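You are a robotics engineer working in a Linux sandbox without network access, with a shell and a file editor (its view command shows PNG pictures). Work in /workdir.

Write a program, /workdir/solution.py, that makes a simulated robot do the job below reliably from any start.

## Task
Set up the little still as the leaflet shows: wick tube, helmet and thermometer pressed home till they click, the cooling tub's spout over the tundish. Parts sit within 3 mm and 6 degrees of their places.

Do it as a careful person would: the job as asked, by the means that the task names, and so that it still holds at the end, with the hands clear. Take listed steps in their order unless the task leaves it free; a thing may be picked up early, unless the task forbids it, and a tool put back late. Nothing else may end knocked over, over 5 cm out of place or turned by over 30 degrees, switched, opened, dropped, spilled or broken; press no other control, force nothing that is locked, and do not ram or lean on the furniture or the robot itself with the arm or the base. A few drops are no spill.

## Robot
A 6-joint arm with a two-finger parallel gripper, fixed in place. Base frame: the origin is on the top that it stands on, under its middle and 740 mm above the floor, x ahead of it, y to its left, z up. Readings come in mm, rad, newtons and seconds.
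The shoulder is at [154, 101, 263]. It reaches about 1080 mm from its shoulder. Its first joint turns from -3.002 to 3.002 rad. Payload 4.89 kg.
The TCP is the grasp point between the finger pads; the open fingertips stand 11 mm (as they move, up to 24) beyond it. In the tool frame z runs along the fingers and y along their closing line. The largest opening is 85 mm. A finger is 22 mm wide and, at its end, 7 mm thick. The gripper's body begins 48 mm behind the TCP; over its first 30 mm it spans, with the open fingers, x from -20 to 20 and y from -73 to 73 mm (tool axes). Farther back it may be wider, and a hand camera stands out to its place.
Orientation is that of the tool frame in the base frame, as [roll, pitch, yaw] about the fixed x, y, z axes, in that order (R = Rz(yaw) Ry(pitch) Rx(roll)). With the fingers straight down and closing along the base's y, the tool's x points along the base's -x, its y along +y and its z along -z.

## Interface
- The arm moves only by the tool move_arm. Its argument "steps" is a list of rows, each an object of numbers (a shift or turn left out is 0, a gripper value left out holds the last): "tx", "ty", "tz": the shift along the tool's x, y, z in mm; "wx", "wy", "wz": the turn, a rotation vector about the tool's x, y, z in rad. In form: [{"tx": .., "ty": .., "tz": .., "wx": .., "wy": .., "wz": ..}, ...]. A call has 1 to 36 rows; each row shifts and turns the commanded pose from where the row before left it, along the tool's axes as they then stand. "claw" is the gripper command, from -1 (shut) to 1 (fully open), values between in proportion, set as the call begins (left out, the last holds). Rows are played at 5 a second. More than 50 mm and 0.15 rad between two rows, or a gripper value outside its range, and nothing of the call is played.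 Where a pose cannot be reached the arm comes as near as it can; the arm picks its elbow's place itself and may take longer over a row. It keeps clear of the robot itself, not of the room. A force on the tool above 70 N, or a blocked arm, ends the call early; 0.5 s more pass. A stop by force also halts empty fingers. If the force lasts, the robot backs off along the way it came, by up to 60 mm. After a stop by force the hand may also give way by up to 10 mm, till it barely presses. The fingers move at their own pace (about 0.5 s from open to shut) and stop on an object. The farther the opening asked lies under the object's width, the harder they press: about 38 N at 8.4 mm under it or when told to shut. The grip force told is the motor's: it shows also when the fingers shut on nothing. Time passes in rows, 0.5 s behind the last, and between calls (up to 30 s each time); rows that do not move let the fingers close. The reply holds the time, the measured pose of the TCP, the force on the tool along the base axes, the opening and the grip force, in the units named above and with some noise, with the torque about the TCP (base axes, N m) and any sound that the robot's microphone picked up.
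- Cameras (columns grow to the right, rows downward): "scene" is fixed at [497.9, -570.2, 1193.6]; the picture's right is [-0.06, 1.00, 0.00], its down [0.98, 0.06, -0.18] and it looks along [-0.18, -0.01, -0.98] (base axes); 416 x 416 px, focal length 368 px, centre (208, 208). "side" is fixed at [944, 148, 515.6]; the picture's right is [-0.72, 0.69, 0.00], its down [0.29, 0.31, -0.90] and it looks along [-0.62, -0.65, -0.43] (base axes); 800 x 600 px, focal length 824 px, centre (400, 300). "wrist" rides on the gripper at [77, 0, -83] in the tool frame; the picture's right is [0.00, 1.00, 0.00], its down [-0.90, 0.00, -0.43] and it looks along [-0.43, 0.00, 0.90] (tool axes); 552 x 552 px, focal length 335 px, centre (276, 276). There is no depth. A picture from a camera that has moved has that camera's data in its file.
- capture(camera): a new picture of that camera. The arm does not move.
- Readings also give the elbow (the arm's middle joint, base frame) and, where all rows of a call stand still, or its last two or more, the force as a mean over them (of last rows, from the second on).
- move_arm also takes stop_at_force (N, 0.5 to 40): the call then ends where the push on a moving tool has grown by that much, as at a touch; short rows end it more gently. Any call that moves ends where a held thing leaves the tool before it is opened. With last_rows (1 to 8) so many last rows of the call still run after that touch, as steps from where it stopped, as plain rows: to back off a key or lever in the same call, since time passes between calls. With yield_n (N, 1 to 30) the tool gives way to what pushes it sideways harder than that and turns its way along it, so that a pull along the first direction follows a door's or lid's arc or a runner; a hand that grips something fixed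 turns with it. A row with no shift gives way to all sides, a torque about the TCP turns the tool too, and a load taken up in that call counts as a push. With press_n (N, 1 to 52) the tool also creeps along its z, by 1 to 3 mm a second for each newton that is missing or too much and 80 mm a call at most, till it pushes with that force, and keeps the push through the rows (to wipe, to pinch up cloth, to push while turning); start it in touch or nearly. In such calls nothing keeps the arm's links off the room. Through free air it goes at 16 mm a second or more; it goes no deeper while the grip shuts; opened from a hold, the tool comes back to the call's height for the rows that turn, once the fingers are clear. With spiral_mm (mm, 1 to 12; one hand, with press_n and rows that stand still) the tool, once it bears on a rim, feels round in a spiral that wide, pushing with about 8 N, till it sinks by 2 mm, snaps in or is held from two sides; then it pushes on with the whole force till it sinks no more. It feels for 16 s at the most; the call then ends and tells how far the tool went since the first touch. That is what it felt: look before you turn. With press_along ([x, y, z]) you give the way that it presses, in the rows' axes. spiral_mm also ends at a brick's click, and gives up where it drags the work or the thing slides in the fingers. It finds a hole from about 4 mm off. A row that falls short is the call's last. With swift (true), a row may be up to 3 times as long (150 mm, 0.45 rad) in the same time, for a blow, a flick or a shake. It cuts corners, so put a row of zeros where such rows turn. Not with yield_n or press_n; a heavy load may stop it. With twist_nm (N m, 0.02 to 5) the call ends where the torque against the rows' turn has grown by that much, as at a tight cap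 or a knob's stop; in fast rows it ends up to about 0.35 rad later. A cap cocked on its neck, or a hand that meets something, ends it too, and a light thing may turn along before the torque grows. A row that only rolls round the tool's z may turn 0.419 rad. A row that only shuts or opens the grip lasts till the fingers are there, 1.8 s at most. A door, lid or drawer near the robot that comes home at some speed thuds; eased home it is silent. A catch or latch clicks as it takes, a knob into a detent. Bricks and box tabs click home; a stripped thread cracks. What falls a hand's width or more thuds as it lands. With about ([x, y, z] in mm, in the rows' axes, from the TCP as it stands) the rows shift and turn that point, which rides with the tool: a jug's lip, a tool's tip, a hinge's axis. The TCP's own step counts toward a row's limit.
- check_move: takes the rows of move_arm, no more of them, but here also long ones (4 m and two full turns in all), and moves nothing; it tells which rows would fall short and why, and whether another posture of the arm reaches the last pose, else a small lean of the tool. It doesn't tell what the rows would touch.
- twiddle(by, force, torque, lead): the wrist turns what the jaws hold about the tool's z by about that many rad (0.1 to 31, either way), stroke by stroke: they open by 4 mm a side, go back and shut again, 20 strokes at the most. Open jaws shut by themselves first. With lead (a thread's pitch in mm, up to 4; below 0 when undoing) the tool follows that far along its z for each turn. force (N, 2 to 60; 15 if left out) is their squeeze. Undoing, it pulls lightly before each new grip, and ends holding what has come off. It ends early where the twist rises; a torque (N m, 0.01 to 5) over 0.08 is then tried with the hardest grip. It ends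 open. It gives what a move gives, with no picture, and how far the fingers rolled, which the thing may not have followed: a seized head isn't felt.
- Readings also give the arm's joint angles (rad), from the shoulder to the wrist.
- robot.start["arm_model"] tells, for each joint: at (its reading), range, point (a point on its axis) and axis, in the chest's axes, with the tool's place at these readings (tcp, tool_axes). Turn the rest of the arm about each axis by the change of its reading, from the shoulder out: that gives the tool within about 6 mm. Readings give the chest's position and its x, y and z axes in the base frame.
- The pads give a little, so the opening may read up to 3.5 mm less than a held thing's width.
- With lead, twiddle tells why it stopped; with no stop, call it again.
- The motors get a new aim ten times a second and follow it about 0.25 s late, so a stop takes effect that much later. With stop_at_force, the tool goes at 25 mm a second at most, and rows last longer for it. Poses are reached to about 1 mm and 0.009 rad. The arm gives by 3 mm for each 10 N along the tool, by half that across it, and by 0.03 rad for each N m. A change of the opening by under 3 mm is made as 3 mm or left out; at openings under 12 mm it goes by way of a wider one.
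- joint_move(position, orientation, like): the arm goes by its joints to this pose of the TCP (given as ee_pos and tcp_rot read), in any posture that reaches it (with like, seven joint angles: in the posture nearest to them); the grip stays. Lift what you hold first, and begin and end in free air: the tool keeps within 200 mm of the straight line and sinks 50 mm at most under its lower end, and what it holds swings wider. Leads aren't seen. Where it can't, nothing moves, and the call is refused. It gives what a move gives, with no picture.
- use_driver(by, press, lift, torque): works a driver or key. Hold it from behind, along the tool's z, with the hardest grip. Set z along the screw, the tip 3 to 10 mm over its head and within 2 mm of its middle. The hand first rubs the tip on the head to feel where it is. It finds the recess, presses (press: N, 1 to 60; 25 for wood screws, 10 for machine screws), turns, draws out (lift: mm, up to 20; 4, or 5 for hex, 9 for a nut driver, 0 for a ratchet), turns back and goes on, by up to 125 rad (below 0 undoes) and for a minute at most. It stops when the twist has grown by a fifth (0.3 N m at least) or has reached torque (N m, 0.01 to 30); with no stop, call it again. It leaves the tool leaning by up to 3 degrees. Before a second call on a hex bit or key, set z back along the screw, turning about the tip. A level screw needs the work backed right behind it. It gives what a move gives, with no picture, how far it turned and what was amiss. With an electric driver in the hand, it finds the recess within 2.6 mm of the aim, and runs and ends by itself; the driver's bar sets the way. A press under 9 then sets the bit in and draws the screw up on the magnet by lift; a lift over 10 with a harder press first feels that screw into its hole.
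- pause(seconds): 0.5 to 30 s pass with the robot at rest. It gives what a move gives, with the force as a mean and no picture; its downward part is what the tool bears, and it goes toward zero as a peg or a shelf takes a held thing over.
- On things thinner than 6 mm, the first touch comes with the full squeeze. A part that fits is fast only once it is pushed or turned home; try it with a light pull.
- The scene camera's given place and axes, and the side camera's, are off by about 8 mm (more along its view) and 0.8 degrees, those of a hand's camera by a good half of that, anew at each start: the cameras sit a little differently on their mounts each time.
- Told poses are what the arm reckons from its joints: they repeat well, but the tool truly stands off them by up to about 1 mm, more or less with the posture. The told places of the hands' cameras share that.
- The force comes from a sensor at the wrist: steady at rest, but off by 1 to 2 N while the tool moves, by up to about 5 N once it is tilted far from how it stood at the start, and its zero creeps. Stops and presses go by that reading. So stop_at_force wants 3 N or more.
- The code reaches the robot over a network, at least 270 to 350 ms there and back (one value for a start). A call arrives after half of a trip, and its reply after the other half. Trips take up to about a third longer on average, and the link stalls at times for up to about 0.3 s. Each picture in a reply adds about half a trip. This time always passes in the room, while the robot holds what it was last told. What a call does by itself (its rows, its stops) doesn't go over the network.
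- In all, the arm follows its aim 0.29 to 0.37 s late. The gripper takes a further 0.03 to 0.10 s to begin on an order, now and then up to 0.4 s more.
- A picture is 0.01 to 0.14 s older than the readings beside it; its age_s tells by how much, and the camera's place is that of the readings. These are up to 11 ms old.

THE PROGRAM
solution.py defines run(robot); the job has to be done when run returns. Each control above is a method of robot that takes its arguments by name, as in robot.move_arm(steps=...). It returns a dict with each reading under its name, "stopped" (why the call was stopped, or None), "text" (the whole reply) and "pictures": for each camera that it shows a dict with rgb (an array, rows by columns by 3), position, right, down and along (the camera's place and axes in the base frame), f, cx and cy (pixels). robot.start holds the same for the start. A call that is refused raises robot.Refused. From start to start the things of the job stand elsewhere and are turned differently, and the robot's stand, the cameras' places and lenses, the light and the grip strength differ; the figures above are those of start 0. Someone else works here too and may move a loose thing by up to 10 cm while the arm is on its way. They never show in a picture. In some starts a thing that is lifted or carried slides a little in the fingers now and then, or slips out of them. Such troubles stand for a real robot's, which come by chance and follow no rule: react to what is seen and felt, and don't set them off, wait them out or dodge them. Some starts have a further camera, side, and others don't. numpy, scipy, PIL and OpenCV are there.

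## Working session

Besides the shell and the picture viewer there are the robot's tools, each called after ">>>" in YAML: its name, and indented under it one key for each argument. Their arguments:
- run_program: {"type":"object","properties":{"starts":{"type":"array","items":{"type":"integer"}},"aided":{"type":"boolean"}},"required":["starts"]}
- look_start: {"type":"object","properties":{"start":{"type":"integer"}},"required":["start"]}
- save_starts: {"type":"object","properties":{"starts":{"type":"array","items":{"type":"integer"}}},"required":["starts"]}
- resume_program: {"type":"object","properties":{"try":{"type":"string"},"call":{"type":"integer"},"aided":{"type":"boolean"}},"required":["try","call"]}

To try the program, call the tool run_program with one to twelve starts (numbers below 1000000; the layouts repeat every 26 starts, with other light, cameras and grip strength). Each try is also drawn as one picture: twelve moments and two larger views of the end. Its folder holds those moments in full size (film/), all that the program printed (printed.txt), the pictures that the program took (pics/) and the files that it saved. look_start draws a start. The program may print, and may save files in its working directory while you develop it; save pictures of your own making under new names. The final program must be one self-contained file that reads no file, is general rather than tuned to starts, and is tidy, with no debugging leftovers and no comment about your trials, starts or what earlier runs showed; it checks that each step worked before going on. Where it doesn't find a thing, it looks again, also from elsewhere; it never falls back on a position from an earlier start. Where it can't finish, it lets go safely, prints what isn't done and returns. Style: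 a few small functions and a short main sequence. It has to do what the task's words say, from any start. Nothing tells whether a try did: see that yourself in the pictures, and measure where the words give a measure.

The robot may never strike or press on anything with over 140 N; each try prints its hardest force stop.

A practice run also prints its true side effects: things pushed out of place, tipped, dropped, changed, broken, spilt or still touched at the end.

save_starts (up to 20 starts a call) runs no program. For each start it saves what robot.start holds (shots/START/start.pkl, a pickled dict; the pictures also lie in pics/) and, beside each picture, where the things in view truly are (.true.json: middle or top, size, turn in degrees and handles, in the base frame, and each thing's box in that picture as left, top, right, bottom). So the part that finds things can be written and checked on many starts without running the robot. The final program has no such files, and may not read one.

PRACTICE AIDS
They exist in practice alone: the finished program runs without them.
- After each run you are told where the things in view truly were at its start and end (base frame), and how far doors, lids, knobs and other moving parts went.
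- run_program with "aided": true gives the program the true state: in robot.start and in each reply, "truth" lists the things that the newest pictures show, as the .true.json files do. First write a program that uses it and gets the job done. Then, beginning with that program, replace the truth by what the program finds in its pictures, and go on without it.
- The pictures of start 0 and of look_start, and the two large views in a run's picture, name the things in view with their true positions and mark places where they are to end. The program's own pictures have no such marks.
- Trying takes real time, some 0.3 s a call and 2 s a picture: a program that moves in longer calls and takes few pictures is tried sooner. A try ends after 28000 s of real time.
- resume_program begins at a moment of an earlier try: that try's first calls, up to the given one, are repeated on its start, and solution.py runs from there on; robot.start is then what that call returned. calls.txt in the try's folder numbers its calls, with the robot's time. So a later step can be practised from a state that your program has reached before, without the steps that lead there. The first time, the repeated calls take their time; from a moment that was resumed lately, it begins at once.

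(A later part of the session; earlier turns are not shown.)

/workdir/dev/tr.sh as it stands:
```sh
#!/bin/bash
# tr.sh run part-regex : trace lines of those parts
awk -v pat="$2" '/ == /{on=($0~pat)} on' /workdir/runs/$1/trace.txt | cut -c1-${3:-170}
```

```bash
cd /workdir; sort -k2 -n /tmp/mem.log | tail -1; awk 'NR%12==1' /tmp/mem.log | tr '\n' ';'; cp -r src dev/src_017
dev/tr.sh 017_start8 'worm|swan' 150 | grep -v sighted
```

```text
00:13:51 2518 30
00:09:11 347 2;00:13:11 2457 30;00:17:12 2445 30;00:21:12 2449 30;00:25:12 2451 30;00:29:13 2470 30;00:33:13 2468 30;00:37:13 1539 18;00:41:14 952 10;00:45:14 666 6;00:49:14 361 3;#393 == worm 849.7
#398   locate 0.45 moved [0.7 0.  0.2] err [-0.   0.1  0.6] tilt 89.8/90
#398   study 
#398   plan_move cost 10.5 w 20.4 lift 8 lean 45/45 at [ 302.8 -182.9   42.3]
#403   locate 0.46 moved [-0.4 -0.   0. ] err [-0.5  0.2  0.6] tilt 89.8/90
#409   locate 0.54 moved [-0.  -0.1 -0.1] err [-0.5  0.   0.5] tilt 89.9/90
#415   locate 0.58 moved [-0.2 -0.4  0. ] err [-0.7 -0.2  0.5] tilt 89.9/90
#416   take width 20.4 F [ 1.1 -0.9 -0.6]
#416   put TROUBLE there is no free way
#416 PRINT worm: there is no free way
#420   set_down 
#420   let_go 
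#426   locate 0.46 moved [-0.2  0.2  0.1] err [ 0.2 -0.1  0.1] tilt 90.2/90
#426   study 
#426   plan_move cost 12.2 w 20.4 lift 8 lean 31/60 at [ 298.5 -184.9   44.3] 9s
#430   locate 0.42 moved [-0.3  0.   0. ] err [-0.1 -0.   0.1] tilt 90.2/90
#436   locate 0.39 moved [ 0.2  0.1 -0.3] err [0.1 0.1 0.1] tilt 89.8/90
#442   locate 0.40 moved [-0.   0.1  0. ] err [ 0.  -0.6 -0.9] tilt 89.8/90
#443   take width 19.6 F [ 0.5 -1.2 -0.7]
#449   check_hold 0.28 d [-0.1  0.   0. ] [0. 0. 0.] err [1.6 0.4 0.8] tilt 0.5/3
#455    MOVE worm:lower<seat<put ['press_n'] wrist_force: [1.3, 0.2, 12.2] | gripper_width: 19.6
#456    MOVE worm:lower<seat<put ['press_n', 'spiral_mm'] wrist_force: [1.7, -0.8, 1.9] | gripper_width: 19.6 | the tool went since the first touch: [
#456   lower True [ 1.4 -0.3  1.4] F [0.3 0.6 1.8]
#458   press clicked False sank [ 0.8  0.1 -0.5] calls 2 F [-0.6  3.1 14.9]
#466   misfit 0.23 score 0.43 d [-0.  -0.7 -0.3] err [-0.3 -0.1 -0.3] tilt 0.2/0
#466 PRINT worm: in place
#466 == swan neck 1027.4
#466   plan_move cost 3.0 w 8.8 lift 35 lean 15/15 at [ 229.3 -188.8   94.4]
#469   locate 0.88 moved [ 0.3 -0.   0. ] err [ 0.5 -0.7 -0.7] tilt 0.0/0 yaw 0.2
#475   locate 0.92 moved [-0.1 -0.   0. ] err [ 0.4 -0.8 -0.7] tilt 0.0/0 yaw 0.1
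#481   locate 0.85 moved [-0.   0.3  0. ] err [ 0.5 -0.5 -0.7] tilt 0.0/0 yaw 0.1
#482   take width 8.8 F [-0.4 -1.5 -0.9]
#483    MOVE swan neck:follow<travel<put [] wrist_force: [-0.1, -0.8, 0.1] | gripper_width: 0.0 | heard: thud | stopped in row 2: the held thing left 
#483   put TROUBLE it slipped out of the fingers
#483 PRINT swan neck: it slipped out of the fingers
#485   let_go 
#489   locate TROUBLE it is not where it was
#496   identify found [] missing ['swan neck'] 9s
#502   identify found [] missing ['swan neck']
#508   identify found [] missing ['swan neck']
#514   identify found [('swan neck', 0.36)] missing []
#514   search  21s
#518   locate TROUBLE it is not where it was
#524   identify found [] missing ['swan neck']
#531   identify found [] missing ['swan neck']
#537   identify found [] missing ['swan neck']
#544   identify found [('swan neck', 0.57)] missing []
#544   search  12s
#544   study  35s
#544   plan_move cost 31.2 w 8.8 lift 14 lean 26/90 at [ 175.  -263.5   27.3]
#544   plan_move cost 3.5 w 8.8 lift 11 lean 0/0 at [521.7 -46.2  87.4]
#544   plan_move cost 31.2 w 8.8 lift 14 lean 26/90 at [ 175.  -263.5   27.3]
#544   plan_move cost 3.8 w 8.8 lift 11 lean 0/0 at [513.5 -32.   87.4]
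#544   plan_move cost 31.3 w 8.8 lift 14 lean 26/90 at [ 175.  -263.5   27.3]
#544   plan_move cost 4.2 w 8.8 lift 11 lean 0/0 at [497.1 -32.   87.4]
#544   plan_regrip  13s
#547   locate 0.53 moved [0.5 0.3 0. ] err [-2.3 -1.9 -4.3] tilt 87.2/90
#553   locate 0.54 moved [ 0.1 -0.  -0.2] err [-2.2 -2.  -4.3] tilt 87.2/90
#559    TRUTH MOVED pipe [154.0, -219.0, 6.0] [150.0, -221.0, 6.0] 90
#559   locate 0.38 moved [-4.3  0.7  0. ] err [-2.9  0.8 -4.3] tilt 87.2/90
#560   take width 8.8 F [-1.  -1.3 -0.5]
#560   set_down TROUBLE there is no free way
#560 PRINT swan neck: there is no free way
#560   set_down TROUBLE there is no free way
#563   let_go 
#567   locate 0.42 moved [ 3.2 -2.5  0.4] err [-3.3 -0.7 -4.2] tilt 87.4/90
#567   study 
#567   plan_move cost 39.1 w 8.8 lift 11 lean 26/90 at [ 173.2 -264.1   27.2]
#567   plan_move cost 2.7 w 8.8 lift 11 lean 0/0 at [521.7 -46.2  87.4]
#567   plan_move cost 34.3 w 8.8 lift 11 lean 26/90 at [ 173.2 -264.1   27.2]
#567   plan_move cost 2.8 w 8.8 lift 11 lean 0/0 at [513.5 -32.   87.4]
#567   plan_move cost 34.2 w 8.8 lift 11 lean 26/90 at [ 173.2 -264.1   27.2]
#567   plan_move cost 3.1 w 8.8 lift 11 lean 0/0 at [497.1 -32.   87.4]
#567   plan_regrip  20s
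#570   locate 0.63 moved [ 0.3 -0.   0. ] err [-3.6 -0.6 -4.2] tilt 87.4/90
#576   locate 0.67 moved [ 0.1 -0.  -0.2] err [-3.6 -0.6 -4.3] tilt 87.5/90
#582    TRUTH MOVED pipe [150.0, -222.0, 6.0] [145.0, -223.0, 6.0] 90
#582   locate 0.49 moved [-2.1 -0.8  0. ] err [  0.5 -14.8 -44.9] tilt 87.5/90
#583   take width 8.8 F [-0.1 -1.5 -0.7]
#583   set_down TROUBLE there is no free way
#583 PRINT swan neck: there is no free way
#583   set_down TROUBLE there is no free way
#586   let_go 
#593   locate 0.46 moved [ 5.8 -0.5  0.9] err [ 4.  -0.8  1.4] tilt 86.5/90
#593   study 
#593   plan_move cost 38.4 w 8.8 lift 5 lean 60/90 at [ 177.  -255.4   25.1]
#593   plan_move cost 3.1 w 8.8 lift 11 lean 0/0 at [513.5 -60.4  87.4]
#593   plan_move cost 36.3 w 8.8 lift 5 lean 45/90 at [ 176.3 -269.9   26.4]
#593   plan_move cost 3.5 w 8.8 lift 11 lean 0/0 at [521.7 -46.2  87.4]
#593   plan_move cost 35.9 w 8.8 lift 5 lean 45/90 at [ 176.3 -269.9   26.4]
#593   plan_move cost 3.9 w 8.8 lift 11 lean 0/0 at [513.5 -32.   87.4]
#593   plan_move cost 34.2 w 8.8 lift 5 lean 45/90 at [ 176.3 -269.9   26.4]
#593   plan_move cost 4.2 w 8.8 lift 11 lean 0/0 at [497.1 -32.   87.4]
#593   plan_regrip  38s
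#597   locate 0.36 moved [-5.3  1.3  0. ] err [-1.6  0.6  1.4] tilt 86.5/90
#603   locate 0.55 moved [ 0.3 -0.3  0.4] err [ -0.3  -2.9 -20.1] tilt 86.4/90
#603   take TROUBLE it has moved
#603 PRINT swan neck: it has moved
#604   let_go 
#611   locate 0.64 moved [ 4.6 -1.6 -0.9] err [ 0.8 -1.1 -4.1] tilt 86.8/90
#611   study 
#611   plan_regrip TROUBLE there is no way to take hold of it
#611 PRINT swan neck: there is no way to take hold of it
#612   let_go 
#616   locate 0.57 moved [ 0.2 -0.5 -0.5] err [-0.8 -1.4 -3.8] tilt 86.6/90
#616   study 
#616   plan_regrip TROUBLE there is no way to take hold of it
#616 PRINT swan neck: there is no way to take hold of it
#617   let_go 
#621   locate 0.58 moved [-0.   0.1 -0.1] err [-0.8 -1.3 -3.6] tilt 86.7/90
#621   study 
#621   plan_regrip TROUBLE there is no way to take hold of it
#621 PRINT swan neck: there is no way to take hold of it
#622   let_go 
#626   locate 0.58 moved [ 0.   0.2 -0.2] err [-0.7 -1.1 -3.5] tilt 86.9/90
#626   study 
#626   plan_regrip TROUBLE there is no way to take hold of it
#626 PRINT swan neck: there is no way to take hold of it
#627   let_go 
#627   install TROUBLE the swan neck could not be put in place
#627 PRINT Stopped, as the swan neck could not be put in place. Not done: swan neck, thermometer.
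#627 END 1568.3 346.158207725
```

View /workdir/runs/017_start8/film.png

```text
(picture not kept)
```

```bash
cd /workdir; f() { grep -v -E 'sighted|plan_move|identify|survey'; }; dev/tr.sh 017_start29 'worm' 135 | f | head -24; echo; dev/tr.sh 017_start45 'swan' 135 | f; echo;  grep -h -A3 'held thing left' runs/017_start4[05]/trace.txt | grep -E 'MOVE' | cut -c1-100; grep -h -E 'TRUTH MOVED' runs/017_start*/trace.txt | cut -c1-100
```

```text
#381 == worm 819.5
#387   locate 0.37 moved [-0.9  1.1 -0.1] err [ 0.4 -1.4 -2. ] tilt 35.4/30
#387   study 
#391   locate 0.29 moved [-0.3 -0.2  0. ] err [ 0.3 -1.5 -2. ] tilt 35.4/30
#397   locate TROUBLE it is not where it was
#397   take TROUBLE it is not where it was
#397 PRINT worm: it is not where it was
#398   let_go 
#402   locate 0.25 moved [ 0.5  0.6 -0.4] err [ 0.8 -1.6 -1.9] tilt 34.4/30
#402   study 
#405   locate 0.32 moved [ 1.6 -1.4  0. ] err [ 2.7 -2.8 -1.9] tilt 34.4/30
#411   locate 0.28 moved [-1.8  0.8 -0.2] err [ 1.7 -1.9 -1.9] tilt 34.0/30
#417   locate 0.24 moved [-0.9 -0.1  0. ] err [ 0.9 -1.9 -1.9] tilt 34.0/30
#418   take width 20.4 F [-0.6  0.1 -1.6]
#421   check_hold 0.26 d [-4.2 -0.   4.3] [0.  0.1 0. ] err [-0.1 -0.4 -9.2] tilt 0.2/4
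#427   lower TROUBLE there is nothing where its seat should be
#427   put TROUBLE there is nothing where its seat should be
#427 PRINT worm: there is nothing where its seat should be
#433   set_down 
#433   let_go 
#437   locate TROUBLE it is not where it was
#450   search  14s
#456   locate 0.27 moved [-0.1  0.2 -0.1] err [ 0.4 -2.  -0.8] tilt 33.0/30
#456   study  17s

#471 == swan neck 1034.7
#474   locate 0.86 moved [-0.2  0.6  0. ] err [-0.6  1.7 -0.7] tilt 0.0/0 yaw 0.3
#480   locate 0.75 moved [0.1 0.4 0. ] err [-0.5  2.1 -0.7] tilt 0.0/0 yaw 0.3
#483   locate 0.76 moved [-0.6 -0.1  0. ] err [-0.7  2.  -0.7] tilt 0.0/0 yaw 0.5
#484   take width 8.8 F [-0.8  0.1 -0.1]
#488   check_hold 0.55 d [-0. -0.  2.] [-0.  -0.1  0. ] err [-0.4  0.9 -2.3] tilt 0.0/2 yaw 0.5
#493   lower TROUBLE there is nothing where its seat should be
#493   put TROUBLE there is nothing where its seat should be
#493 PRINT swan neck: there is nothing where its seat should be
#500   set_down 
#500   let_go 
#505   locate 0.48 moved [-4.6  2.7  0. ] err [-5.7  5.  10.3] tilt 0.3/0 yaw 0.0
#505   study 
#508   locate 0.57 moved [ 3.5 -1.2  0. ] err [-1.6  3.8 10.3] tilt 0.3/0 yaw 0.5
#514   locate 0.42 moved [0.  0.2 0. ] err [-1.5  4.  10.3] tilt 0.3/0 yaw 0.5
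#519   take TROUBLE the jaws did not take it
#519 PRINT swan neck: the jaws did not take it
#521   let_go 
#526   locate TROUBLE it is not where it was
#533   search 
#537   locate 0.56 moved [-0.1 -0.2  0. ] err [ 0.9  1.4 -0.7] tilt 0.0/5 yaw -0.7
#537   study  11s
#540   locate 0.70 moved [0.7 0.7 0. ] err [ 1.3  2.1 -0.7] tilt 0.0/5 yaw -1.0
#546   locate 0.78 moved [0.2 0.  0. ] err [ 1.6  2.2 -0.7] tilt 0.0/5 yaw -0.9
#552   locate 0.74 moved [ 0.2 -0.4  0. ] err [ 1.5  0.8 -0.7] tilt 0.0/5 yaw -1.1
#553   take width 8.8 F [-1.3  0.4  0. ]
#556   check_hold 0.54 d [-0.  -0.1  0. ] [-0.1 -0.   0.2] err [ 2.3  1.9 -0.4] tilt 0.8/6 yaw -1.2
#561   lower True [ 0.8  0.2 -0.6] F [0.  0.2 1. ]
#563   press clicked False sank [ 0.3 -0.1 -0.1] calls 2 F [ 1.5 -0.1  9.7]
#570   misfit 0.22 score 0.71 d [ 0.4  0.4 -1. ] err [ 0.1  1.3 -0.3] tilt 0.8/0 yaw 0.5
#570 PRINT swan neck: in place

#138    MOVE burner:follow<travel<put [] wrist_force: [0.2, -0.1, 0.3] | gripper_width: 0.0 | stoppe
#346    MOVE sieve:follow<travel<put [] wrist_force: [0.5, 0.5, 0.0] | gripper_width: 0.0 | stopped 
#116    MOVE wick tube:follow<travel<put [] wrist_force: [-1.0, -0.1, -0.5] | gripper_width: 0.0 | s
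#222    TRUTH MOVED sieve [407.0, -481.0, 16.0] [488.0, -503.0, 16.0] 0
#123    TRUTH MOVED leaflet [34.0, -726.0, 133.0] [40.0, -727.0, 133.0] 0
#49    TRUTH MOVED burner [12.0, 561.0, 16.0] [-58.0, 600.0, 16.0] 0
#311    TRUTH MOVED tundish [394.0, -290.0, 16.0] [364.0, -261.0, 10.0] 60
#559    TRUTH MOVED pipe [154.0, -219.0, 6.0] [150.0, -221.0, 6.0] 90
#582    TRUTH MOVED pipe [150.0, -222.0, 6.0] [145.0, -223.0, 6.0] 90
```

```bash
cd /workdir; dev/tr.sh 017_start40 'burner|sieve' 125 | grep -v -E 'sighted|survey|press|lower' | awk '!(/identify/ && /found \[\]/)'; for s in 23 4 29 40 45 48; do awk '/ == /{p=$3} /misfit [0-9i]/{printf "%s %s/%s ", substr(p,1,4),$3,$5} /press_n/{printf "[P]"} END{print ""}' runs/017_start$s/trace.txt; done; grep -h -E 'misfit.*tilt [0-9.]+/[2-9]' runs/017_start*/trace.txt | cut -c1-100
```

```text
#118 == burner 415.6
#118   plan_move cost 4.6 w 44 lift 14 lean 0/0 at [ 387.5 -760.2   30.8]
#123    TRUTH MOVED leaflet [34.0, -726.0, 133.0] [40.0, -727.0, 133.0] 0
#123   locate 0.64 moved [-0.3 -0.6  0. ] err [ 0.1 -0.8 -0.5] tilt 0.0/0
#129   locate 0.49 moved [-0.1 -0.1  0. ] err [ 0.1 -0.8 -0.5] tilt 0.0/0
#135   locate 0.51 moved [-0.7 -0.4  0. ] err [ 0.3 -0.2 -0.5] tilt 0.0/0
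#136   take width 43.6 F [-0.2 -0.9 -1. ]
#138    MOVE burner:follow<travel<put [] wrist_force: [0.2, -0.1, 0.3] | gripper_width: 0.0 | stopped in row 21: the held thi
#138   put TROUBLE it slipped out of the fingers
#138 PRINT burner: it slipped out of the fingers
#140   let_go 
#144   locate TROUBLE it is not where it was
#151   identify found [('burner', 0.52)] missing []
#151   search 
#155   locate 0.35 moved [ 0.1 -0.3 -0. ] err [-0.4 -0.   0.1] tilt 138.2/138
#155   study  8s
#155   plan_move cost 4.0 w 44 lift 20 lean 18/30 at [ 322.8 -427.1   46.5]
#155   plan_move cost 17.3 w 44 lift 17 lean 15/75 at [ 396.6 -760.2   38.6] 26s
#155   plan_regrip  26s
#158   locate 0.45 moved [0.9 0.  0. ] err [ 0.5 -0.   0.1] tilt 138.2/138
#164   locate 0.51 moved [-0.2  0.1 -0.1] err [ 0.3  0.2 -0. ] tilt 138.4/138
#170   locate 0.52 moved [ 0.9 -1.3  0. ] err [ 0.3 -1.2 -0. ] tilt 138.4/138
#171   take width 43.6 F [-1.5 -0.9 -1.2]
#178   set_down 
#183   locate 0.49 moved [-0.1  3.  -0.1] err [ 0.5 -0.6  0.2] tilt 89.8/90
#183   study 
#183   plan_move cost 16.7 w 44 lift 14 lean 15/75 at [ 396.6 -756.4   38.9] 18s
#187   locate 0.42 moved [0.  0.3 0. ] err [ 0.6 -0.4  0.2] tilt 89.8/90
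#193   locate 0.54 moved [-0.2 -0.  -0.3] err [ 0.4 -0.4 -0.1] tilt 89.9/90
#199   locate 0.57 moved [ 0.2 -1.   0. ] err [ 0.5 -0.3 -0.1] tilt 89.9/90
#200   take width 43.6 F [ 0.6  0.5 -0.2]
#205   check_hold 0.27 d [ 0.4 -0.  -0.1] [ 0. -0.  0.] err [-0.1 -0.1  1.1] tilt 0.1/0
#219   misfit 0.36 score 0.65 d [-0.9 -0.7  0.2] err [-0.2 -0.9 -0.3] tilt 0.4/0
#219 PRINT burner: in place
#327 == sieve 928.7
#327   plan_move cost 3.6 w 12 lift 14 lean 0/0 at [ 515.7 -753.2   45.2]
#331   locate 0.68 moved [-0.1 -0.6  0. ] err [ 0.6 -0.8 -0.5] tilt 0.0/0
#337   locate 0.62 moved [-0.  -0.1  0. ] err [ 0.6 -0.9 -0.5] tilt 0.0/0
#343   locate 0.61 moved [-0. -0.  0.] err [ 0.6  0.1 -0.5] tilt 0.0/0
#344   take width 11.6 F [0.4 0.  0.1]
#346    MOVE sieve:follow<travel<put [] wrist_force: [0.5, 0.5, 0.0] | gripper_width: 0.0 | stopped in row 10: the held thing
#346   put TROUBLE it slipped out of the fingers
#346 PRINT sieve: it slipped out of the fingers
#348   let_go 
#352   locate TROUBLE it is not where it was
#359   identify found [('sieve', 0.7)] missing []
#359   search 
#363   locate 0.68 moved [-0.  -0.1  0. ] err [ 0.1  0.2 -0.5] tilt 0.0/0
#363   study 
#363   plan_move cost 3.8 w 12 lift 14 lean 0/0 at [ 472.1 -726.8   45.2]
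#366   locate 0.71 moved [-0.3 -0.1  0. ] err [-0.2  0.1 -0.5] tilt 0.0/0
#372   locate 0.64 moved [ 0.1 -0.   0. ] err [-0.1  0.1 -0.5] tilt 0.0/0
#378   locate 0.63 moved [ 0.1 -0.2  0. ] err [ 0.  -0.1 -0.5] tilt 0.0/0
#379   take width 12.0 F [ 0.4 -0.1  0.1]
#384   check_hold 0.69 d [0.  0.3 0.4] [-0.3  0.   0. ] err [-0.1 -0.8 -0.3] tilt 0.3/0
#398   misfit 0.24 score 0.57 d [ 0.6  0.5 -0.3] err [ 0.4 -0.4  0.2] tilt 0.2/0
#398 PRINT sieve: in place
burn 0.14/0.64 wick 0.34/0.61 triv 0.24/0.46 boil 0.38/0.67 siev 0.16/0.56 helm 0.27/0.63 flas 0.08/0.77 tund 0.19/0.67 tub 0.25/0.65 worm 0.12/0.39 swan 0.29/0.59 ther 0.41/0.69 
burn 0.13/0.73 wick 0.17/0.79 triv 0.14/0.51 boil 0.25/0.67 siev 0.23/0.63 helm 0.12/0.64 flas 0.14/0.81 tund 0.36/0.67 tub 0.23/0.61 worm 0.17/0.37 swan 0.35/0.55 ther 0.19/0.83 
burn 0.15/0.71 wick 0.19/0.76 [P][P]triv 0.12/0.53 boil 0.14/0.67 siev 0.35/0.55 helm 0.07/0.63 flas 0.19/0.73 tund 0.18/0.67 tub 0.35/0.62 worm 0.51/0.35 swan 0.14/0.62 ther 1.55/0.65 
burn 0.36/0.65 wick 0.18/0.61 triv 0.15/0.53 boil 0.20/0.68 siev 0.24/0.57 helm 0.08/0.63 flas 0.25/0.83 tund 0.31/0.67 tub 0.27/0.63 worm 0.88/0.33 swan 0.19/0.53 ther 1.05/0.74 
burn 0.11/0.60 wick 0.17/0.78 triv 0.24/0.51 boil 0.29/0.67 siev 0.11/0.57 helm 0.08/0.64 flas 0.08/0.78 tund 0.36/0.66 tub 0.23/0.61 worm 0.22/0.35 swan 0.22/0.71 ther 2.98/0.72 
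burn 0.10/0.68 wick 0.27/0.79 triv 0.21/0.52 boil 0.16/0.72 siev 0.17/0.60 helm 0.26/0.65 flas 0.29/0.77 tund 0.35/0.68 tub 0.28/0.63 worm 0.59/0.32 swan 0.11/0.72 ther 1.59/0.65 
#558   misfit 0.41 score 0.69 d [-1.2  0.   0.4] err [-0.2 -1.4  0.4] tilt 1.5/2
#716   misfit 0.88 score 0.33 d [0.5 0.6 0.2] err [-2.5 -0.2  0.2] tilt 3.5/4
#616   misfit 2.98 score 0.72 d [-1.   0.6 -0.2] err [-2.1  1.1 -0.2] tilt 12.0/4
```

```bash
cd /workdir && wc -l src/* && ls dev runs | head -100
```

```text
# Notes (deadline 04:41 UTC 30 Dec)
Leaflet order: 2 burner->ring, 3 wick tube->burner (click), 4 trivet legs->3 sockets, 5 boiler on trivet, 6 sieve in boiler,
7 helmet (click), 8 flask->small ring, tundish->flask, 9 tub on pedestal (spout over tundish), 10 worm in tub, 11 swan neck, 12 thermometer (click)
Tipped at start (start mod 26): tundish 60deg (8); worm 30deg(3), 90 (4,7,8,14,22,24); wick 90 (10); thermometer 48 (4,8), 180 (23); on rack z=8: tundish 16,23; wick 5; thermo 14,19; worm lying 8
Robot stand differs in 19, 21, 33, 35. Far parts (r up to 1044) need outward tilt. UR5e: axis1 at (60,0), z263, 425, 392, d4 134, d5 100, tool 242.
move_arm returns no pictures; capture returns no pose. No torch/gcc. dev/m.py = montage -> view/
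claw is a call argument. Commanded pose persists between calls (after force stop it lies where the tool got). Fingertip beyond TCP: w85:11, 70:16.3, 50:21, 30:23.9, 0:23.9. Table z=0.
Files >40MB get lost on restarts; run pics may vanish too. Truth 'centre' is bbox centre (tub body = centre+17*(-sin yaw,cos yaw); spout along local -y).
Grip widths: burner 44, boiler neck 56, sieve knob 11.7, helmet collar 20, flask 36, tundish 30, worm collar 20.5, thermo 27.5, trivet ring radial 12.8, pipe 8.8
   92 src/a_head.py
  139 src/b_model.py
  185 src/c_parts.py
  243 src/d_view.py
  200 src/e_find.py
  107 src/f_arm.py
  206 src/g_plan.py
  148 src/h_move.py
  128 src/i_look.py
  231 src/j_job.py
 1679 total
dev:
b12.pkl
b12b.pkl
b2.py
b3.py
b4.py
b5.py
base0.py
board.pkl
build.sh
bundle.py
cal.pkl
col.pkl
col1.py
col2.py
col3.py
col4.py
collect.py
exp1.py
f1.py
f2.py
f3.py
geo1.py
geo12.pkl
h1.py
l1.py
lay.py
lib.py
m.py
m1.py
m2.py
m3.py
m4.py
mem.py
mont.py
p1.py
plan1.py
poses.pkl
r1.py
r2.py
rect.py
resume.py
s1.py
see.py
show1.py
spy.py
src_014
src_017
sub.py
tab.py
tr.sh
tri.py
v1.py
w1.py
world.py

runs:
003_start27
004_start27
005_start27
006_start12
007_start12
008_start12
009_start56
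009_start60
010_start19
010_start21
010_start23
010_start33
010_start35
010_start55
010_start57
010_start59
010_start62
010_start66
010_start68
010_start74
011_start0
011_start12
012_start26
012_start27
012_start32
012_start37
012_start39
012_start41
013_start2
013_start21
013_start32
013_start8
014_start10
014_start23
014_start32
014_start4
014_start41
014_start8
015_start10
015_start23
015_start32
015_start8
016_start32
```

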